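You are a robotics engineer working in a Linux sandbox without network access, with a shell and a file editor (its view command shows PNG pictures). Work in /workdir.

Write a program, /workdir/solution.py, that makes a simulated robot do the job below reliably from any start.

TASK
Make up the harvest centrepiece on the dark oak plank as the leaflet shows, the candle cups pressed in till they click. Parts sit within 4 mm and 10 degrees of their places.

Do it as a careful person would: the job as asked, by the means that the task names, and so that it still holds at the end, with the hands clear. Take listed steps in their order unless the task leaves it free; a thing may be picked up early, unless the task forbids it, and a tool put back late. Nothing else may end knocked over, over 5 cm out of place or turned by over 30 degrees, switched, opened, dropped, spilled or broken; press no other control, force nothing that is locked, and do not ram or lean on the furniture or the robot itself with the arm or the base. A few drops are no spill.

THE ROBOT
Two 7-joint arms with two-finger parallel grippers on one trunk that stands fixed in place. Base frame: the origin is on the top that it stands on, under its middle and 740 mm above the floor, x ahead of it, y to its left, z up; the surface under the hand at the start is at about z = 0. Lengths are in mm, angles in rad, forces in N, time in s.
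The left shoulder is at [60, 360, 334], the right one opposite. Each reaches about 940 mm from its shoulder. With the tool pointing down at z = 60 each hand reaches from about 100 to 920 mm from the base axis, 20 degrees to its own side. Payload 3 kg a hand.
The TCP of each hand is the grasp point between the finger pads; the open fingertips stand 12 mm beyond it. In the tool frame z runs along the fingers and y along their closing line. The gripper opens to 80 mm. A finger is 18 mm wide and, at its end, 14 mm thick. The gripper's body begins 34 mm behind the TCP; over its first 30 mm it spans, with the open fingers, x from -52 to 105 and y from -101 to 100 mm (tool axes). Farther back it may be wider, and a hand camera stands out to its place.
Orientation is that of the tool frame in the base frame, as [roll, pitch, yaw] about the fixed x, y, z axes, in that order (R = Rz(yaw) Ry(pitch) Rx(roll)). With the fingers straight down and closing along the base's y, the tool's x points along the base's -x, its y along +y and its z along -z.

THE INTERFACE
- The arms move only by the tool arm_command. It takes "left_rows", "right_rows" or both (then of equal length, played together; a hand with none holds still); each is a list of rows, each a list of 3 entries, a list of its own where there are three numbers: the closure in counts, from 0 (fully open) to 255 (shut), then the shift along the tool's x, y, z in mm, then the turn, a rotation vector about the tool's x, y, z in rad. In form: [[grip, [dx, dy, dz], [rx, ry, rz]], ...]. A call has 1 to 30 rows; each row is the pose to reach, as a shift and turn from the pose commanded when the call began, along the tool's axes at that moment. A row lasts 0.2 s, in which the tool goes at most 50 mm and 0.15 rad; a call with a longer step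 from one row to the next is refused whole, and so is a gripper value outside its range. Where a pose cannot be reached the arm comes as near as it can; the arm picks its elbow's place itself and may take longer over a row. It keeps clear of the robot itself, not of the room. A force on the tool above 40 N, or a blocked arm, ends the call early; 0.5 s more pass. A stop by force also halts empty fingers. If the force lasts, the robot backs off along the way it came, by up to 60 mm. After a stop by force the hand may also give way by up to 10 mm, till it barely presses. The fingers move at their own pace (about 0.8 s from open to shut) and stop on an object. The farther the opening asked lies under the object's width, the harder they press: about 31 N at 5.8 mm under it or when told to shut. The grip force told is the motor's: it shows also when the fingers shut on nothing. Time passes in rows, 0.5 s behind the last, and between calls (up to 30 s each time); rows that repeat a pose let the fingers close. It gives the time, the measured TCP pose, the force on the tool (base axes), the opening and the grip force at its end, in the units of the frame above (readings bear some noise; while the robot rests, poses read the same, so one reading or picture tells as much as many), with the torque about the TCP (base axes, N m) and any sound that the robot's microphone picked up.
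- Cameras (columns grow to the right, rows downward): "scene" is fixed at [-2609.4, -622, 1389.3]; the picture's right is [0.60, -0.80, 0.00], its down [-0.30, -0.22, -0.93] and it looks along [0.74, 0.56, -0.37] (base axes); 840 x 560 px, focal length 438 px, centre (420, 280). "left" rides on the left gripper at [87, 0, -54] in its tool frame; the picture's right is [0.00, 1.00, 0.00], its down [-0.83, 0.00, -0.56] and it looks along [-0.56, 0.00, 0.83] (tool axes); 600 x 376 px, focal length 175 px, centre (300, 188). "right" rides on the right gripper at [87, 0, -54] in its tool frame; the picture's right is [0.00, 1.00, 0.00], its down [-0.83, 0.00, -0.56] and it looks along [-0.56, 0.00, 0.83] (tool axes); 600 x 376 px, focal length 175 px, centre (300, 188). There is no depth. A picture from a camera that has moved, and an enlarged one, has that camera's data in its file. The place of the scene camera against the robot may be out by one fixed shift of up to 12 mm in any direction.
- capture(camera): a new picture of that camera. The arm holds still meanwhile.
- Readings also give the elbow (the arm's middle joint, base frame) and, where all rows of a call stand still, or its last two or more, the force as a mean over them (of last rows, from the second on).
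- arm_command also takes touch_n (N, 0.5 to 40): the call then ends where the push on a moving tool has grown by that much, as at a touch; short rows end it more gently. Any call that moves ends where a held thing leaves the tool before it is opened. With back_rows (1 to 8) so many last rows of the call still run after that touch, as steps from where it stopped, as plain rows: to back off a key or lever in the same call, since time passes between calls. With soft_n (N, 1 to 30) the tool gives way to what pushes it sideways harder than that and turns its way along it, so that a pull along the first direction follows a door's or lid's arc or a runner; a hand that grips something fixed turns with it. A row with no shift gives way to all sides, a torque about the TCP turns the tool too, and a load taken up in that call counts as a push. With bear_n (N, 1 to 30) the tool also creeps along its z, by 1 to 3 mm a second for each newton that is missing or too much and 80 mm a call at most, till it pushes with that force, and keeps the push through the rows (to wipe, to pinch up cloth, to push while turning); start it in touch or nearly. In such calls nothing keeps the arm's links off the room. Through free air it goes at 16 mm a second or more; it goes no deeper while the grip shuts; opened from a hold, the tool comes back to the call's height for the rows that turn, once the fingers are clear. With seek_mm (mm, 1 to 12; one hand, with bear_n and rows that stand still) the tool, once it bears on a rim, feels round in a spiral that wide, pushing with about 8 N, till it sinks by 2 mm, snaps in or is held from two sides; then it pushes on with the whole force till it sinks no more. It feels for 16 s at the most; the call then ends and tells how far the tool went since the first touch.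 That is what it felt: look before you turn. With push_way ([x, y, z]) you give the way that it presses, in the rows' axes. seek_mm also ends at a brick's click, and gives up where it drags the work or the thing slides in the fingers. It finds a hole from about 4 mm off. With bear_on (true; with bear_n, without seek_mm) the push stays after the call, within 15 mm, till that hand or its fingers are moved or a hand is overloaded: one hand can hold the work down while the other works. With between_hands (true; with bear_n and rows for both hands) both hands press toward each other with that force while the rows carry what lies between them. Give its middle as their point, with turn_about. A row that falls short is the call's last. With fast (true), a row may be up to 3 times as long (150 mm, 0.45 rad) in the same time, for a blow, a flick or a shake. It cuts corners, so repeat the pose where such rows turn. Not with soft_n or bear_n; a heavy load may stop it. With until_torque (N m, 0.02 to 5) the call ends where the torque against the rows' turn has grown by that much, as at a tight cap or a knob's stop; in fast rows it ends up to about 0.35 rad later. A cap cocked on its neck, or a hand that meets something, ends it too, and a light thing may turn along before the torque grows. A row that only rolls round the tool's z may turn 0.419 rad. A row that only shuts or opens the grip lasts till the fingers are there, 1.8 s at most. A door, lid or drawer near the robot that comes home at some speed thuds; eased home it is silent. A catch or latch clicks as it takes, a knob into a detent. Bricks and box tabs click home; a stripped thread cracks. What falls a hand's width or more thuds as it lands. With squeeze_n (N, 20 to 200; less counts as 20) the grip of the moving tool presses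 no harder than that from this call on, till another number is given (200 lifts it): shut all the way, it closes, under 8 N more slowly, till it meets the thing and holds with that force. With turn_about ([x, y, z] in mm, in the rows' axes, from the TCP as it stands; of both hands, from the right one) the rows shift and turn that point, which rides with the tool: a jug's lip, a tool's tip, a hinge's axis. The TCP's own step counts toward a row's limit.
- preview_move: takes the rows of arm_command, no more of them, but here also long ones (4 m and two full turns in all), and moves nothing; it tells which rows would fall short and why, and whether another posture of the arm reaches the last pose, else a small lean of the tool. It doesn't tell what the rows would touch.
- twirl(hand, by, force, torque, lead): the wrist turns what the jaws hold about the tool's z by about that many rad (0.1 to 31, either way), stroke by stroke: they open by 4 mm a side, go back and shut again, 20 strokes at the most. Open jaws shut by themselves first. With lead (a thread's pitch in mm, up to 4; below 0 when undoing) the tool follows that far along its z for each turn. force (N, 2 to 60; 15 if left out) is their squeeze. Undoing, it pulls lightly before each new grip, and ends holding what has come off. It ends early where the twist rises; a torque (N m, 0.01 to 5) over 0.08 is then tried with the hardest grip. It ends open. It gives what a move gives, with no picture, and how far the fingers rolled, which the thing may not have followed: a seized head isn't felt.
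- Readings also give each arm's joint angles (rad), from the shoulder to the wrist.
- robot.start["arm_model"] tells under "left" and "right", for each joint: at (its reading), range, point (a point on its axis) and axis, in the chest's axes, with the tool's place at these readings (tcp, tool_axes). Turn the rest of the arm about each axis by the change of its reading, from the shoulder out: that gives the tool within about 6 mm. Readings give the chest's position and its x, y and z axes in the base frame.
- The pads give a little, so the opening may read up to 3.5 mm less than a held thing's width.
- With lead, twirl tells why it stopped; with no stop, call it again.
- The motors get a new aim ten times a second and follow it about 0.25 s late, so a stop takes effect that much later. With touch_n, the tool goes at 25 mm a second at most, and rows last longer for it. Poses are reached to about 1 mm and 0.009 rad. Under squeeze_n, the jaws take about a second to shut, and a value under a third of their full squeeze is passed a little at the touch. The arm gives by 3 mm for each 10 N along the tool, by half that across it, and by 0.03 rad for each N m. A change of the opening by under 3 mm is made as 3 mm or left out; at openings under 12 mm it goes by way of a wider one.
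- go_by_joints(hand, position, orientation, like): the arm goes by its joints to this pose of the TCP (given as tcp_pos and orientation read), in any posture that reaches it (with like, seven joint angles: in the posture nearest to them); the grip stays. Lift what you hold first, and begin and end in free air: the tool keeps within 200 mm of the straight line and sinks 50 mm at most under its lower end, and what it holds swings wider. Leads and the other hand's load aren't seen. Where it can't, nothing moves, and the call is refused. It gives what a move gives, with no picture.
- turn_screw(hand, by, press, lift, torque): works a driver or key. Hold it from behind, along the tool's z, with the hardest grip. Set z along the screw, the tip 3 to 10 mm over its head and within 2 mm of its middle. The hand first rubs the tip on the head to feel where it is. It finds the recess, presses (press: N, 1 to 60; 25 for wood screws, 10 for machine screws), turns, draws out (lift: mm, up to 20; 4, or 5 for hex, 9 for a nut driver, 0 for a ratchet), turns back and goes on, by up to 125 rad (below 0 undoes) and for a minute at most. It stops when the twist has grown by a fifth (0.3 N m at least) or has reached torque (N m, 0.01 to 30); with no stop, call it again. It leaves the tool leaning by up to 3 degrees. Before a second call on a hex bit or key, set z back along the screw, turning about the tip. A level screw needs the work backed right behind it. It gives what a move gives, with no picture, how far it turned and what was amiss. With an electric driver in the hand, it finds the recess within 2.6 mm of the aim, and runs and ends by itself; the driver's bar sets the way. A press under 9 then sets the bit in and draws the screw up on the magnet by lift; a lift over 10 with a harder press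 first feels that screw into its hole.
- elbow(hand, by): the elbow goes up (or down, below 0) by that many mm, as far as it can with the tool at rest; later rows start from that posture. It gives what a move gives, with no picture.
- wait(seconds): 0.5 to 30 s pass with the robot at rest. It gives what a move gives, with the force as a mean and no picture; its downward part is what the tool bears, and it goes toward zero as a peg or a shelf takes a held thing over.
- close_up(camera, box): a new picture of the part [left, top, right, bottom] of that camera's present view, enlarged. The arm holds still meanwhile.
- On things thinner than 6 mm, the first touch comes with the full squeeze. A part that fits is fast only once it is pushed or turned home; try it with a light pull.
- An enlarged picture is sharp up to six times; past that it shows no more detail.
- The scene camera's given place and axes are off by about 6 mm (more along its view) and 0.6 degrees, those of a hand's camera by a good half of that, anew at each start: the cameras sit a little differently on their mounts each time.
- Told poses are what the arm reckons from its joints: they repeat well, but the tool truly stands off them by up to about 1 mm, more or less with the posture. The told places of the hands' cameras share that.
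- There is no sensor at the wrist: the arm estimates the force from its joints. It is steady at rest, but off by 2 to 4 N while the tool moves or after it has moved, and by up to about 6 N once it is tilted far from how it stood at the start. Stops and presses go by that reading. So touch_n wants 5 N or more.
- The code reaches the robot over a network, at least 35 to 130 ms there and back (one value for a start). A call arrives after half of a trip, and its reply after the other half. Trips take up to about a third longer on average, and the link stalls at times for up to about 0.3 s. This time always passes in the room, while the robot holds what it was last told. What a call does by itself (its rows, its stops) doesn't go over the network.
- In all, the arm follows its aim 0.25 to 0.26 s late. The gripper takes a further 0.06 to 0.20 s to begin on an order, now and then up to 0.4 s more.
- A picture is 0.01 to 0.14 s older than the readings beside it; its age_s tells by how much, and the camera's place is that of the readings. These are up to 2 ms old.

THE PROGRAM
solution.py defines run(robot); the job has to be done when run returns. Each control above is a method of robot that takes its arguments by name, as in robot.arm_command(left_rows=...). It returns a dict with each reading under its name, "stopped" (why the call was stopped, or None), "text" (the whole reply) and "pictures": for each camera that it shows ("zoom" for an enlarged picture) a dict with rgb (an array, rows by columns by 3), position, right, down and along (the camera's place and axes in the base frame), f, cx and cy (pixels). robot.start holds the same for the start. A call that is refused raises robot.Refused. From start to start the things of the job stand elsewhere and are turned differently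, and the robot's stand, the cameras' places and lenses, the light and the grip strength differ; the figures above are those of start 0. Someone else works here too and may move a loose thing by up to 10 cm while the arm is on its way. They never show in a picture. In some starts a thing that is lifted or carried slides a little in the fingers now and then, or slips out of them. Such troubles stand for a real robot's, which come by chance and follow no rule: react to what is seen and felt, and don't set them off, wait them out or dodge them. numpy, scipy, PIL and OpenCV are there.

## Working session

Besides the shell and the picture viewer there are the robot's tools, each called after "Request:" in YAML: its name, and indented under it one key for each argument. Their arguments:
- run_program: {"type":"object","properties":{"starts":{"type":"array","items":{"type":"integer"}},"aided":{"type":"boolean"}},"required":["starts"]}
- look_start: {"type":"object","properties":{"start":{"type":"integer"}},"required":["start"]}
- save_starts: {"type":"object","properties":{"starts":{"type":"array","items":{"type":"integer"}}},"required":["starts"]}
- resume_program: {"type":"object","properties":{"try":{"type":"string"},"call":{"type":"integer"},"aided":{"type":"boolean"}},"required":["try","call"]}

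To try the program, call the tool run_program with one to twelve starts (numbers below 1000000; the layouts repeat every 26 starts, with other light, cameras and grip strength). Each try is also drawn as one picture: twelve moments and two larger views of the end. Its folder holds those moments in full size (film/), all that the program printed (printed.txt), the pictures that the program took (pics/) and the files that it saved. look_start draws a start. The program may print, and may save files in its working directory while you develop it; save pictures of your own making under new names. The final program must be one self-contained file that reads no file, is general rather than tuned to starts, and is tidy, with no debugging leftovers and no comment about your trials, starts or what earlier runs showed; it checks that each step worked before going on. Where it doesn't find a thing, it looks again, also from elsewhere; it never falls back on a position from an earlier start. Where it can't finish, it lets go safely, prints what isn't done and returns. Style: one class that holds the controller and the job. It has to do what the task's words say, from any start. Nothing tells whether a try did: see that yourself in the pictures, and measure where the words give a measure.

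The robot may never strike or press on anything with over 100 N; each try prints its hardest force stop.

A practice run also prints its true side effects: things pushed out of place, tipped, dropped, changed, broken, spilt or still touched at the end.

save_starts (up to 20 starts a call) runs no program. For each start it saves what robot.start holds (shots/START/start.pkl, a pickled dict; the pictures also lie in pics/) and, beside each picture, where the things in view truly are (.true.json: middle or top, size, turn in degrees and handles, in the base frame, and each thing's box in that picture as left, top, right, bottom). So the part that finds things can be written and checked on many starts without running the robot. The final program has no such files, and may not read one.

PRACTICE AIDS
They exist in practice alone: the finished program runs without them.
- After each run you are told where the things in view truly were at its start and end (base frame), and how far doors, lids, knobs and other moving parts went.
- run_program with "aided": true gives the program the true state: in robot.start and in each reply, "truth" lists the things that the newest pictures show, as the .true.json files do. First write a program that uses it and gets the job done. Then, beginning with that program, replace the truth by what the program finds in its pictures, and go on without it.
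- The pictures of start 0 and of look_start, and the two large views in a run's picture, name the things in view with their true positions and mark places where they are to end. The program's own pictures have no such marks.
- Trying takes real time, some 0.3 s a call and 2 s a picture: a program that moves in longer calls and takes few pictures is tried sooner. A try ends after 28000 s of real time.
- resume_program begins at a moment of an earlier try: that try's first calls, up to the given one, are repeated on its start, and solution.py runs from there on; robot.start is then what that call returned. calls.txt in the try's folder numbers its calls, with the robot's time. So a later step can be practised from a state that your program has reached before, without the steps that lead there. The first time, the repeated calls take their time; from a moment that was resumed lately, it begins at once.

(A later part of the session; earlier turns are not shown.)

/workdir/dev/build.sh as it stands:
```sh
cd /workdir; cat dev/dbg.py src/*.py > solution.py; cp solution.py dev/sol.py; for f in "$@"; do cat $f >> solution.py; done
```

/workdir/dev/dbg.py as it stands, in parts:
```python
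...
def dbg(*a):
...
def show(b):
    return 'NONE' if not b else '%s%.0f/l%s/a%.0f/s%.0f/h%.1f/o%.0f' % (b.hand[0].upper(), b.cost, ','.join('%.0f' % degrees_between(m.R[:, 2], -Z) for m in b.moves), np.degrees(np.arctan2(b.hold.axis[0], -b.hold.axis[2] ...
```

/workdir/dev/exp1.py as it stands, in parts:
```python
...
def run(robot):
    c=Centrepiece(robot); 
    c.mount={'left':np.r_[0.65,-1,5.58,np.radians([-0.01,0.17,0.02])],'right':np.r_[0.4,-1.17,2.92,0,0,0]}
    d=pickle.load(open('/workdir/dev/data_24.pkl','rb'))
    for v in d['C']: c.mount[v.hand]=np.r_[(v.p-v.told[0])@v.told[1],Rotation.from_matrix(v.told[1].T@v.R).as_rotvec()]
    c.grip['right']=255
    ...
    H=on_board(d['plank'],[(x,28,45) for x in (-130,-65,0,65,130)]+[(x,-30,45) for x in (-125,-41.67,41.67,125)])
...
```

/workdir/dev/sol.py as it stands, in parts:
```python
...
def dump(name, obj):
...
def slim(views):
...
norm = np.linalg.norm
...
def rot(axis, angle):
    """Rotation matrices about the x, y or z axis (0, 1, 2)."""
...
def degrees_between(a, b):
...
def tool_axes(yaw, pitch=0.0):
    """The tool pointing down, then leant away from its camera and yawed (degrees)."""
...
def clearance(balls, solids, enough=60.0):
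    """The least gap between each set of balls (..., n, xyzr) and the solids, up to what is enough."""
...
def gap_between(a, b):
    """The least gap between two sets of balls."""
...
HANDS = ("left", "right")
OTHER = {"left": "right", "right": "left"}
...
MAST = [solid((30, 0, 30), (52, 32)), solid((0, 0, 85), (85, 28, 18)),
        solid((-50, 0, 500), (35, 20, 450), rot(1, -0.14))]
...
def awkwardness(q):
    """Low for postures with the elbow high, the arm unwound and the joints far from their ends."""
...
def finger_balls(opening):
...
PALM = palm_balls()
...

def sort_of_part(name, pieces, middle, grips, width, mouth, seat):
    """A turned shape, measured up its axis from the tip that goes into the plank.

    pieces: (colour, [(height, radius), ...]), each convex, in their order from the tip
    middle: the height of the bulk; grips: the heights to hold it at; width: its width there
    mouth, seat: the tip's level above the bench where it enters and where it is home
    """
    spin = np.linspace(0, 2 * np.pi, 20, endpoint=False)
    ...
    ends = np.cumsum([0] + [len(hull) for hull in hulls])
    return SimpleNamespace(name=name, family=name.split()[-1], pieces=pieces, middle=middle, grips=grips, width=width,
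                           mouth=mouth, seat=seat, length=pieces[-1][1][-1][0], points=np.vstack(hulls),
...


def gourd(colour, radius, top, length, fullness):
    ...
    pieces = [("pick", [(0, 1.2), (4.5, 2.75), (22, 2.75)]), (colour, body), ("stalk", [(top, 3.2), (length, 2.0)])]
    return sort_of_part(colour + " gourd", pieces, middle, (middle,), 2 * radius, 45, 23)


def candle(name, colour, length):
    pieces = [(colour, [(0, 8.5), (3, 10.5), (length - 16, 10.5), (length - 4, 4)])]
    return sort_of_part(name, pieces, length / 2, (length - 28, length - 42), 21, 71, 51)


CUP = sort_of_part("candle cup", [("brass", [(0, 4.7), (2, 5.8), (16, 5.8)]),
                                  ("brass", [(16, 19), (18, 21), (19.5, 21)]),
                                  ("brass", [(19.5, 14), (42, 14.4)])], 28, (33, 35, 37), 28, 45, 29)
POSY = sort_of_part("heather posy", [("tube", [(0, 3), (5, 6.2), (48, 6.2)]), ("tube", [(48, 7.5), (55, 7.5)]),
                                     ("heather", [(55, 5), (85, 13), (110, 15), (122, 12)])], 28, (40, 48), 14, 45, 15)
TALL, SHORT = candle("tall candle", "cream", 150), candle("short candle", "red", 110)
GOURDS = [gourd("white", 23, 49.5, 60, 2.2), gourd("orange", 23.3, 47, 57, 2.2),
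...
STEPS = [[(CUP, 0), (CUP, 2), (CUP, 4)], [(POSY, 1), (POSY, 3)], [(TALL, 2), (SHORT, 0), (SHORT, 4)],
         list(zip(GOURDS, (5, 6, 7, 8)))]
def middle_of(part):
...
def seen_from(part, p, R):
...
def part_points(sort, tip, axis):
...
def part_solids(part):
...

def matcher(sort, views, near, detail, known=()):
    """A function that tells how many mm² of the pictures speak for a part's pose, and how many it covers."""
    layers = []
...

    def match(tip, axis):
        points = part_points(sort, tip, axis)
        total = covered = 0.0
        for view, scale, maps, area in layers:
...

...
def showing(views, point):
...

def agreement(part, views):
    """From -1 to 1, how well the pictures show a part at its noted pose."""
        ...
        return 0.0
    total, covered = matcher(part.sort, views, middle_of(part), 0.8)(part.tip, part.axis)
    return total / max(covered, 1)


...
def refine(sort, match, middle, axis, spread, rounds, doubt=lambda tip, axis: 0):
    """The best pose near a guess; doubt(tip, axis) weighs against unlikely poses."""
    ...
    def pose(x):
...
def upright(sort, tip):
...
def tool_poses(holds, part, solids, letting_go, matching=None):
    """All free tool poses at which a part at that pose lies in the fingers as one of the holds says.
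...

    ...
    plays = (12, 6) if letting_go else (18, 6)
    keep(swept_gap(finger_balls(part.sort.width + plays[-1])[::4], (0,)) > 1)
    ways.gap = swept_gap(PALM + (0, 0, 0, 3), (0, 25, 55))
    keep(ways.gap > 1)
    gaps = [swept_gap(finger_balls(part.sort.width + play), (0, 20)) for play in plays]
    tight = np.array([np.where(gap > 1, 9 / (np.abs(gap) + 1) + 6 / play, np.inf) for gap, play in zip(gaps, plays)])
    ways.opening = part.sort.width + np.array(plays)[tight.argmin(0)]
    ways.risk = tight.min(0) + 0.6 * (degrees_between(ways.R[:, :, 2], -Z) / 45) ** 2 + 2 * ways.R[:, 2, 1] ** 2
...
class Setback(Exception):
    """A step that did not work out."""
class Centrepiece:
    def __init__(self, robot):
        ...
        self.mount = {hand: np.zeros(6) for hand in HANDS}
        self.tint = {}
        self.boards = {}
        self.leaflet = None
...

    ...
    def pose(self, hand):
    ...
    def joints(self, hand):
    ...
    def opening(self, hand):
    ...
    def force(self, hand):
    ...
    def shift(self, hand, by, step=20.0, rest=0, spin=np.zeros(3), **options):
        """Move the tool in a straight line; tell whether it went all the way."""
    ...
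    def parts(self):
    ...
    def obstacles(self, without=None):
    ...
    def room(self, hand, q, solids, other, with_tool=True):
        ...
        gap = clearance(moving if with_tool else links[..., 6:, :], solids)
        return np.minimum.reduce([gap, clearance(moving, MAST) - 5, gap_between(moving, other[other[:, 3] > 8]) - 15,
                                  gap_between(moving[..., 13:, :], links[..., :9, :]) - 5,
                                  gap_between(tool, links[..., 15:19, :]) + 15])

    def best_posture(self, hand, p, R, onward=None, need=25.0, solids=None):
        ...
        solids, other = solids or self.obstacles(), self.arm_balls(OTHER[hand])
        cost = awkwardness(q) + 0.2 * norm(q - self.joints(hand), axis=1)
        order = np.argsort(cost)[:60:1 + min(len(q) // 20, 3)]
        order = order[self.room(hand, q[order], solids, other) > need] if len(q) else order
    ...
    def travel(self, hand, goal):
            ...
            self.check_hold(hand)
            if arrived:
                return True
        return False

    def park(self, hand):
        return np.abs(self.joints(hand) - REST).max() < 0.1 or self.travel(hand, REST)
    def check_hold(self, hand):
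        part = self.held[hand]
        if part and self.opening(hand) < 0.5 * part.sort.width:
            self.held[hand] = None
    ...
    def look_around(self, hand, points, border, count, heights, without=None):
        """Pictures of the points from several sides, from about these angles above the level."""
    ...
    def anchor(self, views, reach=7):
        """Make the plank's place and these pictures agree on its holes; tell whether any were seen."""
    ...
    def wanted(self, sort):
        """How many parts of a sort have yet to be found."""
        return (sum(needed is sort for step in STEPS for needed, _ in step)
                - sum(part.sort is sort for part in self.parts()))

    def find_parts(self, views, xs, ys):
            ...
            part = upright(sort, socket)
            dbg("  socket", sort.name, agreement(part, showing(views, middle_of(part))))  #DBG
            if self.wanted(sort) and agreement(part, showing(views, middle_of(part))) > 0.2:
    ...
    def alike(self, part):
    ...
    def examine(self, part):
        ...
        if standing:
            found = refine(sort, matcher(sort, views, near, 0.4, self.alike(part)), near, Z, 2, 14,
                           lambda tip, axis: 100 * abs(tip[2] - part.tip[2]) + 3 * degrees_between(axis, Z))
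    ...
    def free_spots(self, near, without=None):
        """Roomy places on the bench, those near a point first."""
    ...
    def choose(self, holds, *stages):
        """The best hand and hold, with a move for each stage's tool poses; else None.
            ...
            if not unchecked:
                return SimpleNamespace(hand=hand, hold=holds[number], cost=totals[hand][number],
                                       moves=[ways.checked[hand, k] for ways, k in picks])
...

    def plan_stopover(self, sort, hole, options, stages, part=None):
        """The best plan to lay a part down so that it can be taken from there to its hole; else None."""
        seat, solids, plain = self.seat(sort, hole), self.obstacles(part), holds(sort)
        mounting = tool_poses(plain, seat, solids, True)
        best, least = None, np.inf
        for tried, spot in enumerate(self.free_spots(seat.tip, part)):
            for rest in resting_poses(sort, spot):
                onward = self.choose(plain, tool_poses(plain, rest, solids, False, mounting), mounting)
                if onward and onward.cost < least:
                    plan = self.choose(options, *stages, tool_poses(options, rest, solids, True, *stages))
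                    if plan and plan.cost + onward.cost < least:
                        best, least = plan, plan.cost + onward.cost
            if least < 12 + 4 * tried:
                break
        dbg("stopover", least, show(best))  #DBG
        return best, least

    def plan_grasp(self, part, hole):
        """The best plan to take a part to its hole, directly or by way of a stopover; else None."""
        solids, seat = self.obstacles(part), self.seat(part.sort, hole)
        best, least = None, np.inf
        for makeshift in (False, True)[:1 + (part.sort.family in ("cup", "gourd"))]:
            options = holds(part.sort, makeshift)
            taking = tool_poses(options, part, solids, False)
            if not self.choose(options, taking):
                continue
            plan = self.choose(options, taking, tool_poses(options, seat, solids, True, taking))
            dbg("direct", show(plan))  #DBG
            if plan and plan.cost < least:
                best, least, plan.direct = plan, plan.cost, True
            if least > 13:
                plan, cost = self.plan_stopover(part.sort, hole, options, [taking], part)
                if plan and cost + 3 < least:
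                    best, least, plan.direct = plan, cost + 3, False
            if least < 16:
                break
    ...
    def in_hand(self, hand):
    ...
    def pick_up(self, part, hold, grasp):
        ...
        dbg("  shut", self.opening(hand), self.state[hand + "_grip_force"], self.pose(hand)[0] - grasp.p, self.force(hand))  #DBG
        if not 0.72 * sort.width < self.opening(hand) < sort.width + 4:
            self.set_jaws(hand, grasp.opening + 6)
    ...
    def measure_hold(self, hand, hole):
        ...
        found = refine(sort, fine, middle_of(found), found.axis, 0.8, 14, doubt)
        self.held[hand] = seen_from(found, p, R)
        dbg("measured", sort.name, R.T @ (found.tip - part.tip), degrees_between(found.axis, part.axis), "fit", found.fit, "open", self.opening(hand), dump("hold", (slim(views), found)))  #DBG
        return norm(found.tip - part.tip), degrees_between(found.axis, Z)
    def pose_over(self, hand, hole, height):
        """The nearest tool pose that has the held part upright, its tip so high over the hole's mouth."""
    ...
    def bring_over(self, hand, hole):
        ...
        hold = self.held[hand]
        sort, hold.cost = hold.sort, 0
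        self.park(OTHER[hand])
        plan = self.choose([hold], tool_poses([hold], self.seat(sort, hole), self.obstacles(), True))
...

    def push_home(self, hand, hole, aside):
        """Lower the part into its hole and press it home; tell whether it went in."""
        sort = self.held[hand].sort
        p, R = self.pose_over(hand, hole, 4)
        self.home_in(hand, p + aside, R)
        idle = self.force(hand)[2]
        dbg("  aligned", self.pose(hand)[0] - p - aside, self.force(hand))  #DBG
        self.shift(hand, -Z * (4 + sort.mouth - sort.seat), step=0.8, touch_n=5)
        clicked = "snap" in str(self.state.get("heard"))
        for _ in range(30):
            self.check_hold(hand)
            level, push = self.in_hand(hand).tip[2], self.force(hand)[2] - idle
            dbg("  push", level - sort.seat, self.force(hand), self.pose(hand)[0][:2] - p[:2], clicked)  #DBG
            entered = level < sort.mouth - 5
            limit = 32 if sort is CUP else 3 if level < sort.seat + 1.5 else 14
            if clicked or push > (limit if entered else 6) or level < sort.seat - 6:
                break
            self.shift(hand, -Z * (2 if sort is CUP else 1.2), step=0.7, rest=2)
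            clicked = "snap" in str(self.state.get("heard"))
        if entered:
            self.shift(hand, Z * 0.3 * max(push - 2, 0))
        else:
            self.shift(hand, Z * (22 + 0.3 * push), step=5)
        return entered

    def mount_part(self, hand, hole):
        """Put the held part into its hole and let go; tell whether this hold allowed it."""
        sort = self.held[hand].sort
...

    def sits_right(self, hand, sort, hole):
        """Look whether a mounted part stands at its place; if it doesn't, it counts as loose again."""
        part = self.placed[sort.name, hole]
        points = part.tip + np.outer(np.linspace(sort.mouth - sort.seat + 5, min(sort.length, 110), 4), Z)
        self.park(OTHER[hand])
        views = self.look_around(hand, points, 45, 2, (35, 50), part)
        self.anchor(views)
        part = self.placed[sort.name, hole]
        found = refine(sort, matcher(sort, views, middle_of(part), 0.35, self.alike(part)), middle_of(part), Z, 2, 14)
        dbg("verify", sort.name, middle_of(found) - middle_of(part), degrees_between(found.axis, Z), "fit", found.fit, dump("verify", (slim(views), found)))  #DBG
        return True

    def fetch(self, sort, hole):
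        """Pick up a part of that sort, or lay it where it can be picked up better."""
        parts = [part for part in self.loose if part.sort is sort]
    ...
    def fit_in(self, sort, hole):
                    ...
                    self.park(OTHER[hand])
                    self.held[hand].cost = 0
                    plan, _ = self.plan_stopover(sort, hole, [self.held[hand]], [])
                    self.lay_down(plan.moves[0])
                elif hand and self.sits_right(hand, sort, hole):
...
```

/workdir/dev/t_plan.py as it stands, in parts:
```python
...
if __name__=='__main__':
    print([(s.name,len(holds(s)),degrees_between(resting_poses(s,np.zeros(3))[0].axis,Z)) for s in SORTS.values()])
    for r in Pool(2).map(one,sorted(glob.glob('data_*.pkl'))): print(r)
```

View /workdir/start0/pics/000_left.png

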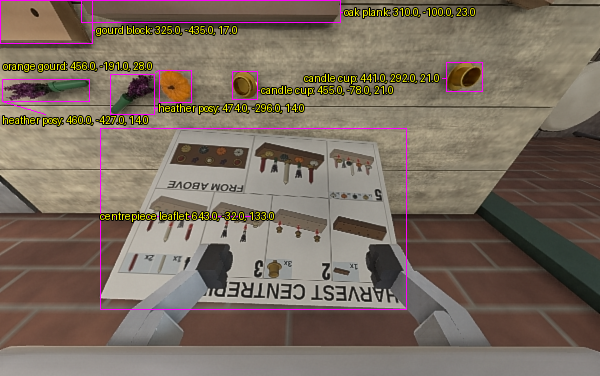

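```bash
cd /workdir && cat > dev/ed.py <<'EOF'
import glob
def sub(old,new,count=1):
    hits=[f for f in sorted(glob.glob('/workdir/src/*.py')) if old in open(f).read()]
    n=sum(open(f).read().count(old) for f in hits)
    assert hits and (count==0 or n==count),('MATCHES',n,old[:80])
    for f in hits: s=open(f).read(); open(f,'w').write(s.replace(old,new))
def fn(text):
    """replace whole function(s)/method(s) by name; the first def in text names the one replaced"""
    import re
    text=text.strip('\n')+'\n'
    m=re.match(r'( *)def (\w+)\(',text); ind,name=m.groups()
    rm(name,text,ind)
def rm(name,text='',ind=None):
    import re
    for f in sorted(glob.glob('/workdir/src/*.py')):
        s=open(f).read(); m=re.search(r'^(%s)def %s\('%(' *' if ind is None else ind,name),s,re.M)
        if m:
            L=s[m.start():].split('\n'); k=1; i=m.group(1)
            while k<len(L) and (not L[k].strip() or L[k].startswith(i+' ')): k+=1
            if text:
                while not L[k-1].strip(): k-=1
            open(f,'w').write(s[:m.start()]+text+'\n'.join(L[k:])); return
    raise Exception('no '+name)
EOF
cat > /tmp/e1.py <<'EOF'
import sys; sys.path.insert(0,'/workdir/dev')
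from ed import *
sub('''    middle: the height of the bulk; grips: the heights to hold it at; width: its width there
''','''    middle: the height of the bulk
    grips: (width, heights, skews in degrees) of the ways to hold it, the proper way first
''')
sub('def sort_of_part(name, pieces, middle, grips, width, mouth, seat):','def sort_of_part(name, pieces, middle, grips, mouth, seat):')
sub('middle=middle, grips=grips, width=width,','middle=middle, grips=grips,')
sub('''    return sort_of_part(colour + " gourd", pieces, middle, (middle,), 2 * radius, 45, 23)''',
'''    grips = [(2 * radius, [middle], [0]), (2 * radius, [middle], [20, -20, 38, -38]), (5.5, [9, 12], [0])]
    return sort_of_part(colour + " gourd", pieces, middle, grips, 45, 23)''')
sub('''    return sort_of_part(name, pieces, length / 2, (length - 28, length - 42), 21, 71, 51)''',
'''    grips = [(21, [length - 28, length - 42], [0]), (21, np.linspace(20, length - 56, 4), [0])]
    return sort_of_part(name, pieces, length / 2, grips, 71, 51)''')
sub('''("brass", [(19.5, 14), (42, 14.4)])], 28, (33, 35, 37), 28, 45, 29)''','''("brass", [(19.5, 14), (42, 14.4)])],
                   28, [(28, [33, 35, 37], [0]), (28, [39], [0]), (11.6, [3, 6], [0])], 45, 29)''')
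sub('''(122, 12)])], 28, (40, 48), 14, 45, 15)''','''(122, 12)])],
                    28, [(14, [40, 48], [0]), (12.4, [14, 22, 30], [0])], 45, 15)''')
fn('''
def holds(sort, grip):
    """Poses of a part in the tool's frame for one way to hold it, each with a cost."""
    width, heights, skews = grip
    found = []
    for height, back, pitch, skew in itertools.product(heights, (0, 3, 6, 8.5), range(-176, 177, 8), skews):
        R = rot(0, np.radians(skew)) @ tool_axes(0, pitch)
        p = height * Z - back * R[:, 2]
        hold = seen_from(upright(sort, (0, 0, 0)), p, R)
        solids = part_solids(hold)
        firm = [body for body, (colour, _) in zip(solids, sort.pieces) if colour != "heather"]
        if clearance(PALM, solids) > 4 and clearance(finger_balls(width + 4), firm) > 1:
            hold.width = width
            hold.cost = (back / 8) ** 2 + (skew / 22) ** 2 + max(p[2] + 3 - sort.length, 3 - p[2], 0) / 1.5
            found.append(hold)
    return found
''')
sub('part.sort.width + plays[-1]','holds[0].width + plays[-1]'); sub('part.sort.width + play)','holds[0].width + play)'); sub('ways.opening = part.sort.width','ways.opening = holds[0].width')
fn('''
def resting_tilts(sort):
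    """The tilts at which a part rests on the bench, first the one with its tip down."""
    tilts = np.radians(np.arange(35, 91))
    lowest = (np.outer(np.cos(tilts), sort.points[:, 2]) - np.outer(np.sin(tilts), sort.points[:, 0])).argmin(1)
    tilt = min([*tilts[sort.points[lowest, 2] > 10], np.pi / 2]) + {"gourd": 0.1, "posy": -0.05}.get(sort.family, 0)
    return [tilt] + {"cup": [1.85], "gourd": [1.6]}.get(sort.family, [])


def resting_poses(sort, spot, tilt):
    for around in np.radians((0, 90, -90, 180, 45, -135, -45, 135)):
        axis = rot(2, around) @ rot(1, tilt) @ Z
        tip = spot - 0.55 * sort.length * axis
        yield SimpleNamespace(sort=sort, axis=axis, tip=tip + Z * (1 - part_points(sort, tip, axis)[:, 2].min()))
'''.replace('resting_tilts','resting_poses',1))
sub('def resting_poses(sort):','def resting_tilts(sort):')
sub('''def matcher(sort, views, near, detail, known=()):
    """A function that tells how many mm² of the pictures speak for a part's pose, and how many it covers."""''',
'''def matcher(sort, views, near, detail, known=(), floor=-np.inf):
    """A function that tells how many mm² of the pictures speak for a part's pose, and how many it covers.

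    What is below the floor sticks in a hole and doesn't show."""''')
sub('''        points = part_points(sort, tip, axis)
        total =''','''        points = np.maximum(part_points(sort, tip, axis), (-np.inf, -np.inf, floor))
        total =''')
sub('def agreement(part, views):','def agreement(part, views, floor):')
sub('matcher(part.sort, views, middle_of(part), 0.8)(','matcher(part.sort, views, middle_of(part), 0.8, floor=floor)(')
sub('agreement(part, showing(views, middle_of(part)))','agreement(part, showing(views, middle_of(part)), 34)',2)
fn('''
    def home_in(self, hand, p, R, within=0.45):
        """Correct the tool's pose till its reading agrees with the one wanted."""
        for _ in range(6):
            at, axes = self.pose(hand)
            spin = Rotation.from_matrix(R @ axes.T).as_rotvec()
            spin *= norm(spin) > within / 50
            if norm(p - at) < within and not spin.any():
                break
            self.shift(hand, (p - at) * (1 if norm(p - at) > 1.5 else 0.6), step=8, rest=1, spin=spin)
            if self.state["stopped"]:
                return False
        return norm(self.pose(hand)[0] - p) < within + 1.5
''')
sub('''        return np.minimum.reduce([gap, clearance(moving, MAST) - 5, gap_between(moving, other[other[:, 3] > 8]) - 15,
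''','''        other = other[other[:, 3] > 8]
        return np.minimum.reduce([gap, clearance(moving, MAST) - 5,
                                  gap_between(tool, other) - 12, gap_between(links[..., 6:, :], other) - 32,
''')
sub('''        cost = awkwardness(q) + 0.2 * norm(q - self.joints(hand), axis=1)
''','''        for refused in self.refused[hand]:
            q = q[norm(q - refused, axis=1) > 0.5]
        cost = awkwardness(q) + 0.2 * norm(q - self.joints(hand), axis=1)
''')
sub('''        self.tint = {}
''','''        self.refused = {hand: [] for hand in HANDS}
        self.tint = {}
''')
sub('''            if arrived:
                return True
        return False
''','''            if arrived:
                return True
        self.refused[hand].append(goal)
        return False
''')
sub('self.opening(hand) < 0.5 * part.sort.width','self.opening(hand) < 0.4 * part.width')
sub('if not 0.72 * sort.width < self.opening(hand) < sort.width + 4:','if not min(0.72 * hold.width, hold.width - 3.2) < self.opening(hand) < hold.width + 4:')
sub('''        self.held[hand] = seen_from(found, p, R)
''','''        vars(self.held[hand]).update(vars(seen_from(found, p, R)))
''')
sub('''        sort, hold.cost = hold.sort, 0
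''','''        sort = hold.sort
''')
sub('''                    self.held[hand].cost = 0
''','')
sub('''                - sum(part.sort is sort for part in self.parts()))''','''                - sum(part.sort is sort for part in self.parts() + list(self.held.values()) if part))''')
fn('''
    def plan_stopover(self, sort, hole, options, stages, part=None):
        """The best plan to lay a part down so that it can be taken from there to its hole; else None."""
        seat, solids, proper = self.seat(sort, hole), self.obstacles(part), holds(sort, sort.grips[0])
        mounting = tool_poses(proper, seat, solids, True)
        best = None
        for tilt in resting_tilts(sort):
            for tried, spot in enumerate(self.free_spots(seat.tip, part)):
                for rest in resting_poses(sort, spot, tilt):
                    plan = self.choose(options, *stages, tool_poses(options, rest, solids, True, *stages))
                    if plan and plan.cost + 6 < cost_of(best):
                        onward = self.choose(proper, tool_poses(proper, rest, solids, False, mounting), mounting)
                        plan.direct, plan.cost = False, plan.cost + min(cost_of(onward), 20) + 3
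                        best = min(best, plan, key=cost_of)
                if cost_of(best) < 15 + 4 * tried:
                    return best
                if tried and not best:
                    break
        return best
''')
fn('''
    def plan_grasp(self, part, hole):
        """The best plan to take a part to its hole, directly or by way of a stopover; else None."""
        solids, seat = self.obstacles(part), self.seat(part.sort, hole)
        best = None
        for rank, grip in enumerate(part.sort.grips):
            options = holds(part.sort, grip)
            taking = tool_poses(options, part, solids, False)
            if cost_of(best) > 16 and self.choose(options, taking):
                plan = self.choose(options, taking, tool_poses(options, seat, solids, True, taking))
                dbg("direct", rank, show(plan))  #DBG
                best = min(best, plan, key=cost_of)
                if cost_of(best) > 13:
                    plan = self.plan_stopover(part.sort, hole, options, [taking], part)
                    dbg("stopover", rank, show(plan))  #DBG
                    best = min(best, plan, key=cost_of)
        return best
''')
sub('hold=holds[number], cost=totals[hand][number],','hold=holds[number], cost=totals[hand][number], direct=True,')
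sub('''def resting_tilts(sort):''','''def cost_of(plan):
    return plan.cost if plan else np.inf


def resting_tilts(sort):''')
EOF
python3 /tmp/e1.py && sed -i 's/b.hold.sort.width)/b.hold.width) + "\/w%.0f" % b.hold.width/' dev/dbg.py && sed -i '/print(\[(s.name,len(holds/d' dev/t_plan.py && sh dev/build.sh && cd dev && time python3 t_plan.py
```

```text
12 hea82:>R15/l12,11/a88/s0/h1.1/o18/w14(2s) 26s
24 hea82:>R12/l22,21/a104/s0/h0.6/o18/w14(2s) hea87:>R15/l12,10/a-80/s0/h1.1/o18/w14(3s) gre142:>R11/l39,39/a104/s0/h0.1/o18/w44(4s) 29s
29 whi138:>R16/l18,28/a-120/s0/h0.0/o18/w46(7s) gre93:>R14/l30,37/a96/s0/h1.1/o6/w44(3s) str143:>R14/l62,33/a-96/s0/h0.6/o18/w6(9s) 36s
33 gre57:R13/l8,56/a-56/s0/h0.6/o18/w44(1s) str144:>R12/l33,49/a112/s0/h0.6/o18/w46(3s) 24s
36 can2:R10/l30,32/a32/s0/h0.0/o6/w28(1s) hea84:>R8/l4,5/a88/s0/h0.1/o18/w14(2s) whi136:>R14/l41,36/a-96/s0/h0.6/o18/w46(3s) gre140:>R9/l37,39/a104/s0/h0.0/o18/w44(3s) 24s
39 gre146:>L17/l31,33/a-120/s-20/h2.0/o18/w44(12s) 33s
44 hea82:>R11/l14,13/a96/s0/h0.6/o18/w14(2s) hea83:>L14/l10,10/a80/s0/h1.1/o18/w14(3s) ora55:>L13/l9,13/a-48/s20/h0.8/o18/w47(4s) 30s
46 hea82:L13/l20,64/a64/s0/h1.1/o6/w14(1s) gre94:>R11/l16,20/a80/s38/h3.1/o18/w44(3s) 21s
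48 hea83:>L11/l21,21/a104/s0/h0.6/o18/w14(3s) hea81:>R14/l15,13/a96/s0/h0.1/o18/w14(4s) gre129:>L15/l24,47/a112/s38/h3.5/o18/w44(3s) 28s
49 whi138:>R11/l53,26/a-88/s0/h1.1/o18/w46(3s) ora144:>R9/l32,52/a112/s0/h0.1/o18/w47(3s) 26s
real	2m46.896s
user	4m31.977s
sys	0m5.678s
```

```bash
cd /workdir && cat > /tmp/e2.py <<'EOF'
import sys; sys.path.insert(0,'/workdir/dev')
from ed import *
fn('''
    def push_home(self, hand, hole, aside):
        """Lower the part into its hole and press it home; tell whether it went in."""
        sort = self.held[hand].sort
        p, R = self.pose_over(hand, hole, 4)
        self.home_in(hand, p + aside, R)
        idle, clicked = self.force(hand), False
        dbg("  aligned", self.pose(hand)[0] - p - aside, self.force(hand))  #DBG
        for _ in range(45):
            level, push = self.in_hand(hand).tip[2], self.force(hand) - idle
            dbg("  push", level - sort.seat, push, self.pose(hand)[0][:2] - p[:2], clicked)  #DBG
            entered, left = level < sort.mouth - 3, level - sort.seat
            limit = 6 if not entered else 33 if sort is CUP else 3 if left < 1.5 else 12
            if clicked or push[2] > limit or left < -7:
                break
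            if push[2] < 2.5 and left > 5:
                self.shift(hand, -Z * (left - 2), step=0.8, touch_n=6)
                clicked = "snap" in str(self.state.get("heard"))
                self.state = self.robot.wait(seconds=0.5)
            else:
                self.shift(hand, 0.06 * push * (1, 1, 0) - Z * (1.6 if sort is CUP else 1), step=0.7, rest=2)
            clicked |= "snap" in str(self.state.get("heard"))
            self.check_hold(hand)
        entered = level < sort.mouth - 8
        self.shift(hand, Z * (0.3 * max(push[2] - 1, 0) + 22 * (not entered)), step=5)
        return entered
''')
fn('''
    def sits_right(self, hand, sort, hole):
        """Look whether a mounted part stands at its place; if it doesn't, it counts as loose again."""
        part = self.placed[sort.name, hole]
        points = part.tip + np.outer(np.linspace(sort.mouth - sort.seat + 5, min(sort.length, 110), 4), Z)
        self.park(OTHER[hand])
        views = self.look_around(hand, points, 45, 2, (35, 50), part)
        self.anchor(views)
        part = self.placed[sort.name, hole]
        match = matcher(sort, views, middle_of(part), 0.35, self.alike(part), sort.mouth)
        found = refine(sort, match, middle_of(part), Z, 2, 14)
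        dbg("verify", sort.name, middle_of(found) - middle_of(part), degrees_between(found.axis, Z), "fit", found.fit, dump("verify", (slim(views), found)))  #DBG
        return True
''')
sub('''                    plan, _ = self.plan_stopover(sort, hole, [self.held[hand]], [])
''','''                    plan = self.plan_stopover(sort, hole, [self.held[hand]], [])
                    if not plan:
                        raise Setback(f"there is no room to lay the {sort.name} down")
''')
sub('matcher(sort, views, near, 0.4, self.alike(part)), near, Z','matcher(sort, views, near, 0.4, self.alike(part), 34), near, Z')
EOF
python3 /tmp/e2.py && cat > dev/order.py <<'EOF'
_n=int(os.getcwd().split('start')[-1])
if _n in (36,33): STEPS[:]=[STEPS[3],STEPS[1],STEPS[0],STEPS[2]]
if _n in (46,): STEPS[:]=[STEPS[1],STEPS[0],STEPS[2],STEPS[3]]
EOF
sh dev/build.sh dev/order.py
```

```text
(no output)
```

Request:
run_program:
  starts: [49,36,46]

```text
start 49: the program ran to its end; ended at 584 s after 274 calls; force stops 0; side effects: cp cup2 is still touched; picture: runs/017_start49/film.png
truly, at the start (base frame, mm): oak plank middle [269.0, -200.0, 23.0], turned 104.0 degrees; short candle middle [318.0, 125.0, 63.0], turned -109.0 degrees; tall candle middle [343.0, 196.0, 83.0], turned -109.0 degrees; short candle middle [294.0, 54.0, 63.0], turned -109.0 degrees; orange gourd middle [396.0, -523.0, 23.0], turned -38.0 degrees; green gourd middle [440.0, -195.0, 20.0], turned 11.0 degrees; striped gourd middle [436.0, -359.0, 31.0], turned 38.0 degrees; heather posy middle [457.0, -681.0, 14.0], turned 105.0 degrees; heather posy middle [278.0, -423.0, 36.0], turned -74.0 degrees; candle cup middle [456.0, 51.0, 21.0], turned -125.0 degrees; candle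 cup middle [464.0, -130.0, 21.0], turned 91.0 degrees; candle cup middle [185.0, 102.0, 17.0], turned 29.0 degrees; gourd block middle [258.0, -554.0, 17.0], turned -93.0 degrees; centrepiece leaflet middle [615.0, -251.0, 133.0], turned -92.0 degrees; candle block middle [285.0, 136.0, 17.0], turned -109.0 degrees
truly, at the end (base frame, mm): oak plank middle [269.0, -200.0, 23.0], turned 104.0 degrees; short candle middle [318.0, 125.0, 63.0], turned -109.0 degrees; tall candle middle [343.0, 196.0, 83.0], turned -109.0 degrees; short candle middle [294.0, 54.0, 63.0], turned -109.0 degrees; white gourd middle [124.0, -509.0, 24.0], turned -48.0 degrees; orange gourd middle [396.0, -523.0, 23.0], turned -38.0 degrees; green gourd middle [440.0, -195.0, 20.0], turned 11.0 degrees; striped gourd middle [436.0, -359.0, 31.0], turned 38.0 degrees; heather posy middle [457.0, -681.0, 14.0], turned 105.0 degrees; heather posy middle [278.0, -423.0, 36.0], turned -74.0 degrees; candle cup middle [456.0, 51.0, 21.0], turned -125.0 degrees; candle cup middle [274.0, -333.0, 51.0], turned -31.0 degrees; candle cup middle [243.0, -207.0, 88.0], turned 53.0 degrees; candle block middle [285.0, 136.0, 17.0], turned -109.0 degrees; gourd block middle [258.0, -554.0, 17.0], turned -93.0 degrees; centrepiece leaflet middle [615.0, -251.0, 133.0], turned -92.0 degrees
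Trying again: no camera gets a look at the held candle cup.
Trying again: no camera gets a look at the held candle cup.
Trying again: no camera gets a look at the held candle cup.
Trying again: no camera gets a look at the held candle cup.
Trying again: no camera gets a look at the held candle cup.
Trying again: no camera gets a look at the held candle cup.
Trying again: no camera gets a look at the held candle cup.
Not done: the candle cup.

start 36: the program crashed; ended at 1676 s after 1010 calls; force stops 0; side effects: cp candle1 is still touched; picture: runs/017_start36/film.png
truly, at the start (base frame, mm): oak plank middle [248.0, -129.0, 23.0], turned 19.0 degrees; tall candle middle [252.0, 195.0, 83.0], turned -108.0 degrees; short candle middle [206.0, 52.0, 63.0], turned -108.0 degrees; white gourd middle [281.0, -628.0, 23.0], turned 55.0 degrees; orange gourd middle [224.0, -365.0, 28.0], turned -83.0 degrees; green gourd middle [640.0, -520.0, 28.0], turned -134.0 degrees; striped gourd middle [434.0, -330.0, 31.0], turned 117.0 degrees; heather posy middle [391.0, -633.0, 14.0], turned 148.0 degrees; heather posy middle [576.0, -406.0, 14.0], turned -57.0 degrees; candle cup middle [320.0, 392.0, 21.0], turned -177.0 degrees; candle cup middle [359.0, 50.0, 21.0], turned 105.0 degrees; centrepiece leaflet middle [585.0, 14.0, 133.0], turned -78.0 degrees; gourd block middle [325.0, -435.0, 17.0], turned -90.0 degrees
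truly, at the end (base frame, mm): oak plank middle [248.0, -129.0, 23.0], turned 19.0 degrees; short candle middle [229.0, 124.0, 63.0], turned -108.0 degrees; tall candle middle [238.0, -103.0, 168.0], turned 71.0 degrees; short candle middle [206.0, 52.0, 63.0], turned -108.0 degrees; white gourd middle [140.0, -199.0, 53.0], turned -17.0 degrees; orange gourd middle [218.0, -172.0, 51.0], turned -53.0 degrees; green gourd middle [298.0, -144.0, 58.0], turned -76.0 degrees; striped gourd middle [376.0, -116.0, 54.0], turned 84.0 degrees; heather posy middle [303.0, -84.0, 81.0], turned 102.0 degrees; heather posy middle [182.0, -126.0, 81.0], turned -35.0 degrees; candle cup middle [362.0, -59.0, 51.0], turned -107.0 degrees; candle cup middle [239.0, -103.0, 51.0], turned 175.0 degrees; candle cup middle [116.0, -146.0, 51.0], turned -94.0 degrees; candle block middle [196.0, 134.0, 17.0], turned -108.0 degrees; centrepiece leaflet middle [585.0, 14.0, 133.0], turned -78.0 degrees; gourd block middle [325.0, -435.0, 17.0], turned -90.0 degrees
Trying again: no camera gets a look at the held heather posy.
Trying again: the heather posy is not in the fingers.
Trying again: the fingers cannot get at the heather posy.
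Trying again: the fingers cannot get at the heather posy.
Trying again: the tall candle is not in the fingers.
Traceback (most recent call last):
  File "solution.py", line 1583, in run
    Centrepiece(robot).make_up()
    ~~~~~~~~~~~~~~~~~~~~~~~~~~^^
  File "solution.py", line 1574, in make_up
    if not self.fit_in(sort, hole):
           ~~~~~~~~~~~^^^^^^^^^^^^
  File "solution.py", line 1554, in fit_in
    if hand and not self.mount_part(hand, hole):
                    ~~~~~~~~~~~~~~~^^^^^^^^^^^^
  File "solution.py", line 1496, in mount_part
    slide, lean = self.measure_hold(hand, hole)
                  ~~~~~~~~~~~~~~~~~^^^^^^^^^^^^
  File "solution.py", line 1414, in measure_hold
    mark = min(self.free_holes(), key=lambda k: norm(holes[k] - holes[hole]))
ValueError: min() iterable argument is empty

start 46: the program ran to its end; ended at 852 s after 475 calls; force stops 0; side effects: cp cup1 is still touched; picture: runs/017_start46/film.png
truly, at the start (base frame, mm): oak plank middle [250.0, 206.0, 23.0], turned 7.0 degrees; short candle middle [402.0, 479.0, 63.0], turned -78.0 degrees; tall candle middle [386.0, 552.0, 83.0], turned -78.0 degrees; short candle middle [417.0, 406.0, 63.0], turned -78.0 degrees; white gourd middle [422.0, -335.0, 30.0], turned -31.0 degrees; orange gourd middle [190.0, -211.0, 17.0], turned -8.0 degrees; green gourd middle [425.0, -144.0, 24.0], turned -135.0 degrees; striped gourd middle [199.0, -81.0, 31.0], turned -124.0 degrees; heather posy middle [202.0, -138.0, 14.0], turned 157.0 degrees; heather posy middle [362.0, 41.0, 14.0], turned -48.0 degrees; candle cup middle [400.0, 643.0, 20.0], turned 165.0 degrees; candle cup middle [225.0, 459.0, 21.0], turned 51.0 degrees; candle cup middle [477.0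, 412.0, 21.0], turned -20.0 degrees; candle block middle [367.0, 472.0, 17.0], turned -78.0 degrees; centrepiece leaflet middle [628.0, 269.0, 133.0], turned -93.0 degrees; gourd block middle [325.0, -185.0, 17.0], turned -90.0 degrees
truly, at the end (base frame, mm): oak plank middle [250.0, 206.0, 23.0], turned 7.0 degrees; short candle middle [402.0, 479.0, 63.0], turned -78.0 degrees; tall candle middle [386.0, 552.0, 83.0], turned -78.0 degrees; short candle middle [417.0, 406.0, 63.0], turned -78.0 degrees; white gourd middle [422.0, -335.0, 30.0], turned -31.0 degrees; orange gourd middle [190.0, -211.0, 17.0], turned -8.0 degrees; green gourd middle [425.0, -144.0, 24.0], turned -135.0 degrees; striped gourd middle [199.0, -78.0, 18.0], turned -126.0 degrees; heather posy middle [311.0, 241.0, 81.0], turned 116.0 degrees; heather posy middle [222.0, 396.0, 14.0], turned -90.0 degrees; candle cup middle [400.0, 643.0, 20.0], turned 165.0 degrees; candle cup middle [118.0, 216.0, 87.0], turned -119.0 degrees; candle cup middle [477.0, 412.0, 21.0], turned -20.0 degrees; candle block middle [367.0, 472.0, 17.0], turned -78.0 degrees
Trying again: no camera gets a look at the held candle cup.
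Trying again: no camera gets a look at the held candle cup.
Trying again: no camera gets a look at the held candle cup.
Trying again: no camera gets a look at the held candle cup.
Trying again: no camera gets a look at the held candle cup.
Trying again: no camera gets a look at the held candle cup.
Trying again: no camera gets a look at the held candle cup.
Not done: the candle cup.
```

```bash
cd /workdir; cat > dev/lg.sh <<'EOF'
# compact log: lg.sh RUN_START
python3 - "$@" <<'PY'
import sys,re
f='/workdir/runs/%s/log.txt'%sys.argv[1].replace('_','_start'); out=[]; lo=int(sys.argv[2]) if len(sys.argv)>2 else 0; hi=int(sys.argv[3]) if len(sys.argv)>3 else 1e9
skip=('socket','spot','anchor [','aligned','calib') if len(sys.argv)<5 else ()
for l in open(f):
    if not re.match(r'\[ *\d+\]',l): continue
    t=int(l[1:l.index(']')]); s=re.sub(r' +',' ',l[l.index(']')+1:].strip()).replace('[ ','[').replace(' ]',']')
    if not lo<=t<=hi or s.startswith(skip): continue
    s=re.sub(r'stopped in row (\d+) \(\w+ hand\): the force on the tool changed.*got','TOUCH',s)
    if s.startswith('push'):
        m=re.match(r'push (\S+) \[(\S+) (\S+) (\S+)\]',s); x='%.1f/%.0f'%(float(m[1]),float(m[4]))+('(%.0f)'%((float(m[2])**2+float(m[3])**2)**.5) if abs(float(m[2]))+abs(float(m[3]))>4 else '')+('!' if 'True' in s else '')
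        if out[-1].startswith(' push'): out[-1]+=' '+x
        else: out.append(' push '+x)
    elif out and out[-1].startswith(' push') and s.startswith('shift') and ('TOUCH None' in s or 'None snap' in s): out[-1]+=' T'*('TOUCH' in s)
    else: out.append(('%d '%t if s[:4] in('====','SETB','stoc') else '')+(s[:s.index('[')] if s.startswith('over') else s[:170]))
print('\n'.join(out))
PY
EOF
sh dev/lg.sh 017_36
```

```text
1 ===== white gourd 5 t 2.2 cpu 0.39
15 stock 1
examine white gourd [284.95 -628.34 19.89] [-0.82 -0.95 0.22] tilt 136.22 fit 0.84 2
direct 0 NONE
stopover 0 R13/l16,59/a120/s0/h0.6/o18/w46
check 21 1.0 0.57
shut 41.8 16.7 [0.57 0.22 0.45] [-0.78 -1.54 2.78]
shift right [-0. -0. -11.] TOUCH None [-0.8 1. 4.]
laid [179.53 -600.32 6.79] 61.74 [-0.8 1. 4.]
examine white gourd [153.65 -609.06 21.24] [5.61 -8.78 -2.47] tilt 56.12 fit 0.78 3
direct 0 R5/l18,48/a48/s0/h0.6/o18/w46
check 26 0.45 0.81
shut 41.4 16.1 [0.59 -0.17 0.04] [-1.6 1.16 2.1]
over R4/l48/a48/s0/h0.6/o12/w46 
measured white gourd [1.16 -0.73 -0.02] 1.82 fit 0.27 open 41.4 4
 push 26.2/0 1.9/-0 0.7/0 0.8/0 0.7/5
verify white gourd [0.43 -0.49 0.] 4.23 fit 0.66 5
205 ===== orange gourd 6 t 236.2 cpu 33.7
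examine orange gourd [224.96 -365.42 34.49] [-0.48 0.07 1.7] tilt 1.07 fit 0.9 6
direct 0 L7/l39,40/a40/s0/h0.6/o18/w47
check 36 0.52 0.91
shut 42.5 17.2 [-0.59 0.2 0.15] [-1.63 -1.55 1.65]
over L3/l40/a40/s0/h0.6/o12/w47 
measured orange gourd [-0.93 1.14 0.85] 1.99 fit 0.71 open 42.5 7
 push 25.7/0 2.1/2 1.1/2 -0.1/2 -0.6/2 -0.6/5
verify orange gourd [-0.28 -0.37 -0.78] 2.02 fit 0.93 8
281 ===== green gourd 7 t 328.4 cpu 39.59
examine green gourd [635.25 -520.48 22.66] [-1.41 -0.26 1.69] tilt 141.38 fit 0.67 9
direct 0 NONE
stopover 0 R9/l37,40/a104/s0/h0.0/o18/w44
check 46 1.1 0.63
shut 42.2 16.6 [0.45 0.08 0.14] [-0.57 -0.2 2.61]
shift right [-0. -0. -11.] TOUCH None [-1.7 -0.5 1.4]
laid [375.1 -206.05 5.03] 64.97 [-1.7 -0.5 1.4]
examine green gourd [373.59 -240.92 23.08] [-1.51 3.18 0.28] tilt 58.38 fit 0.71 10
direct 0 R3/l6,64/a64/s0/h0.0/o18/w44
check 51 0.69 0.69
shut 41.1 17.4 [0.11 0.42 0.42] [0.29 0.54 2.1]
over R2/l64/a64/s0/h0.0/o12/w44 
measured green gourd [1.27 -0.16 -0.56] 1.19 fit 0.1 open 41.1 11
 push 26.5/0 1.5/1 0.8/3 0.8/6
verify green gourd [-0.53 -0.64 -1.52] 2.48 fit 0.66 12
410 ===== striped gourd 8 t 492.3 cpu 50.56
examine striped gourd [434.33 -329.77 36.58] [-0.25 0.4 -0.24] tilt 0.5 fit 0.87 13
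direct 0 R3/l16,16/a16/s0/h0.0/o18/w46
check 61 0.62 0.93
shut 42.2 17.6 [-0.43 -0.43 0.22] [-0.24 0.16 -0.06]
over R2/l16/a16/s0/h0.0/o12/w46 
measured striped gourd [0.95 0.34 0.78] 1.9 fit 0.69 open 42.2 14
 push 25.9/0 2.3/-0(4) 1.5/0 0.3/1 -0.7/2 -0.8/5
verify striped gourd [0.61 0.05 -0.5] 3.01 fit 0.71 15
479 ===== heather posy 1 t 577.4 cpu 56.81
examine heather posy [601.67 -388.01 9.64] [1.2 0.56 1.31] tilt 81.8 fit 0.58 16
direct 0 R4/l34,48/a48/s0/h0.6/o18/w14
check 71 3.21 0.77
shut 15.2 18.5 [0.14 0.22 -0.38] [0.47 0.42 3.27]
over R4/l48/a48/s0/h0.6/o12/w14 
measured heather posy [-0.79 -2.72 0.96] 2.3 fit 0.63 open 14.8 17
 push 33.8/0 T 7.0/-0 T 7.0/1 T 7.0/0 T 7.0/0 T 7.0/0 T 7.0/0 T 6.9/1 T 7.1/-0 T 7.1/-0 T 7.1/-1(3) T 7.1/-1 T 7.1/-0 T 7.1/-1 T 7.0/-1 T 7.0/-1 T 7.0/-1 T 7.0/-1 T 7.0/-1 T 7.0/-1 T 7.0/-1 T 7.0/-1 T 7.0/-1 T 6.9/-1 T 6.9/-1 T 6.9/-1 T 6.9/-1 T 6.9/-1 T 6.9/-2 T 7.0/-1 T 7.0/-1 T 7.0/-1 T 7.0/-1 T 7.0/-1 T 7.0/-1 T 7.0/-1 T 7.0/-0 T 7.0/-1 T 7.0/-1 T 7.0/-0 T 7.0/-0 T 7.0/1(3) T 7.0/2 T 7.0/2 T 7.0/2(4) T
SWING left None None [-0.57 -0.92 0.64 1.76 0.11 1.19 -0.47] [0.54 0.26 -0.13 -0.01 -0.53 0.06 0.34]
verify heather posy [1.87 -0.77 11.43] 7.17 fit 0.58 18
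680 ===== heather posy 3 t 776.1 cpu 62.46
examine heather posy [423.73 -633.22 10.12] [0.56 -0.12 1.08] tilt 82.31 fit 0.63 19
direct 0 R4/l28,56/a56/s0/h1.1/o18/w14
check 81 3.66 0.77
shut 15.2 20.0 [-0.25 -0.02 0.59] [0.19 0.94 2.07]
over R3/l56/a56/s0/h1.1/o12/w14 
716 SETBACK no camera gets a look at the held heather posy
SWING right stopped (right hand): the held thing left the tool; the commanded pose is now the measured one thud, thud, thud [-0.86 -0.04 0.53 1.9 -0.09 1.61 -0.32] [1.1 -
735 SETBACK the heather posy is not in the fingers
750 stock 20
examine heather posy [186.33 -244.58 9.38] [-1.34 0.33 0.3] tilt 83.57 fit 0.66 21
779 SETBACK the fingers cannot get at the heather posy
793 stock 22
examine heather posy [186.37 -244.53 9.38] [-1.25 0.22 -0.12] tilt 83.51 fit 0.65 23
825 SETBACK the fingers cannot get at the heather posy
838 stock 24
examine heather posy [186.74 -244.72 9.82] [-0.49 0.16 0.81] tilt 83.05 fit 0.64 25
direct 0 L9/l36,48/a48/s0/h1.1/o6/w14
check 123 2.03 0.83
shut 15.2 18.9 [-0.14 -0.11 -0.4] [-1.56 -1.73 1.84]
over L3/l48/a48/s0/h1.1/o12/w14 
bare plank 0.05
measured heather posy [0.46 -0.56 0.15] 2.6 fit 0.51 open 14.8 26
 push 34.7/0 T 6.2/0 T 6.2/1 T 6.2/1 T 6.2/1 T 6.2/1 T 6.2/1 T 6.2/1 T 6.2/1 T 6.2/2 T 6.2/2 T 6.2/1 T 6.2/1 T 6.2/1 T 6.2/1 T 6.2/0 T 6.5/1 T 6.5/1 T 6.5/0 T 6.5/0 T 6.5/0 T 6.5/1 T 6.5/2 T 6.5/1 T 6.4/1 T 6.4/1 T 6.4/-0(3) T 6.5/1 T 6.4/2 T 6.4/3(3) 6.4/6(5) 6.4/9(5) 6.4/11 6.4/14(4)
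verify heather posy [1.52 -1.29 6.3] 3.43 fit 0.58 27
1024 ===== candle cup 0 t 1154.6 cpu 114.6
SWING left None None [0.86 -1.53 0.15 2.84 -0.38 0.48 0.24] [0.26 0.04 -0.12 -0.04 -0.44 0.15 0.31]
SWING left None None [1.23 -1.5 0.53 2.29 -0.62 0.51 0.43] [0.87 0.52 -0. -0.09 -0.89 0.76 0.4]
SWING left None None [1.34 -1.51 1.02 1.78 -0.43 0.4 0.31] [0.29 0.91 0.53 -0.1 -1.23 0.72 0.44]
examine candle cup [84.2 73.86 28.89] [-0.29 -0.61 0.78] tilt 1.49 fit 0.74 28
SWING left None None [0.67 -0.81 1.35 1.89 -1.27 0.94 -0.61] [0.05 0.18 0.06 -0.01 -0.16 0.15 0.03]
SWING left None None [0.5 -0.86 1.48 1.68 -1.6 0.99 -0.64] [-0.02 0.33 0.26 0.01 -0.28 0.28 -0.04]
SWING left None None [0.29 -1.08 1.55 1.48 -1.78 0.9 -0.71] [-0.03 0.27 0.28 0.02 -0.26 0.23 -0.07]
SWING left None None [-0.14 -1.53 1.68 1.08 -2.13 0.71 -0.83] [-0.01 0.11 0.15 0.02 -0.13 0.08 -0.05]
SWING left None None [0.25 -1.06 0.98 1.23 -1.67 1.11 -0.99] [0.1 0.13 0.14 0.01 -0.21 0.13 -0.02]
direct 0 R12/l31,32/a32/s0/h0.0/o18/w28
check 133 0.77 0.9
shut 27.4 30.9 [-0.28 0.52 -0.08] [-1.05 1.58 2.12]
over R9/l32/a32/s0/h0.0/o6/w28 
measured candle cup [0.93 0.55 0.97] 0.7 fit 0.64 open 27.4 29
 push 19.4/0 T 12.1/3(3) 11.7/6(4) 10.1/7(3) 9.0/6 6.8/8(3) 6.2/11 5.4/13 4.5/18 2.3/17 1.5/17!
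anchor NONE [137, 138]
verify candle cup [-0.87 0.21 1.14] 5.34 fit 0.8 30
1182 ===== candle cup 2 t 1327.1 cpu 128.68
examine candle cup [359.77 49.22 28.67] [0.54 -0.54 0.45] tilt 1.75 fit 0.82 31
direct 0 L2/l2,0/a0/s0/h0.0/o18/w28
check 143 0.53 0.76
shut 27.4 31.2 [0.14 0.23 -0.17] [-1.87 0.16 1.59]
over L2/l0/a0/s0/h0.0/o12/w28 
measured candle cup [-0.47 -0.03 -0.64] 1.34 fit 0.41 open 27.4 32
 push 20.0/0 T 11.5/2 T 7.5/0 T 7.4/3 7.4/6 7.0/9 6.7/12 5.9/13 5.1/16(4) 3.7/16 2.4/16!
anchor NONE [147, 148]
verify candle cup [0.24 -0.65 1.64] 3.23 fit 0.84 33
1312 ===== candle cup 4 t 1448.2 cpu 137.04
examine candle cup [320.89 392. 28.75] [0.2 0.35 0.68] tilt 1.24 fit 0.8 34
direct 0 L3/l32,32/a32/s0/h0.0/o18/w28
check 153 0.76 0.86
shut 27.8 30.5 [-0.28 -0.65 0.25] [-2.66 -0.98 1.16]
over L2/l32/a32/s0/h0.0/o12/w28 
bare plank 0.04
measured candle cup [-0.35 0.66 0.03] 1.5 fit 0.63 open 27.8 35
 push 20.4/0 T 11.0/0 T 8.6/3 8.6/6 7.0/8 6.1/10 5.4/14 4.8/17 4.7/18 2.0/15!
anchor NONE [157, 158]
verify candle cup [0.08 -0.07 1.77] 3.21 fit 0.86 36
1423 ===== tall candle 2 t 1557.3 cpu 143.24
examine tall candle [253.5 195.5 83.] [0.26 0.83 -0.] tilt 0.13 fit 0.53 37
direct 0 R2/l8,8/a8/s0/h0.0/o18/w21
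check 163 3.72 0.79
shut 20.7 30.6 [0.51 -0.1 -0.1] [-0.34 1.8 2.49]
shift right [0. 0. 60.] stopped in row 3 (right hand): the held thing left the tool; the commanded pose is now the measured one None [0.6 -0.3 0.1]
1449 SETBACK the tall candle is not in the fingers
1465 stock 38
anchor NONE [164, 165, 166, 167, 168, 169, 170, 171]
examine tall candle [252.59 193.71 82.99] [-0.21 0.86 -0.01] tilt 0.95 fit 0.52 39
direct 0 R2/l9,8/a8/s0/h0.0/o18/w21
check 176 2.72 0.78
shut 20.7 30.6 [0.57 -0.15 -0.29] [-0.11 -1.68 1.97]
over R1/l8/a8/s0/h0.0/o12/w21 
bare plank 0.04
```

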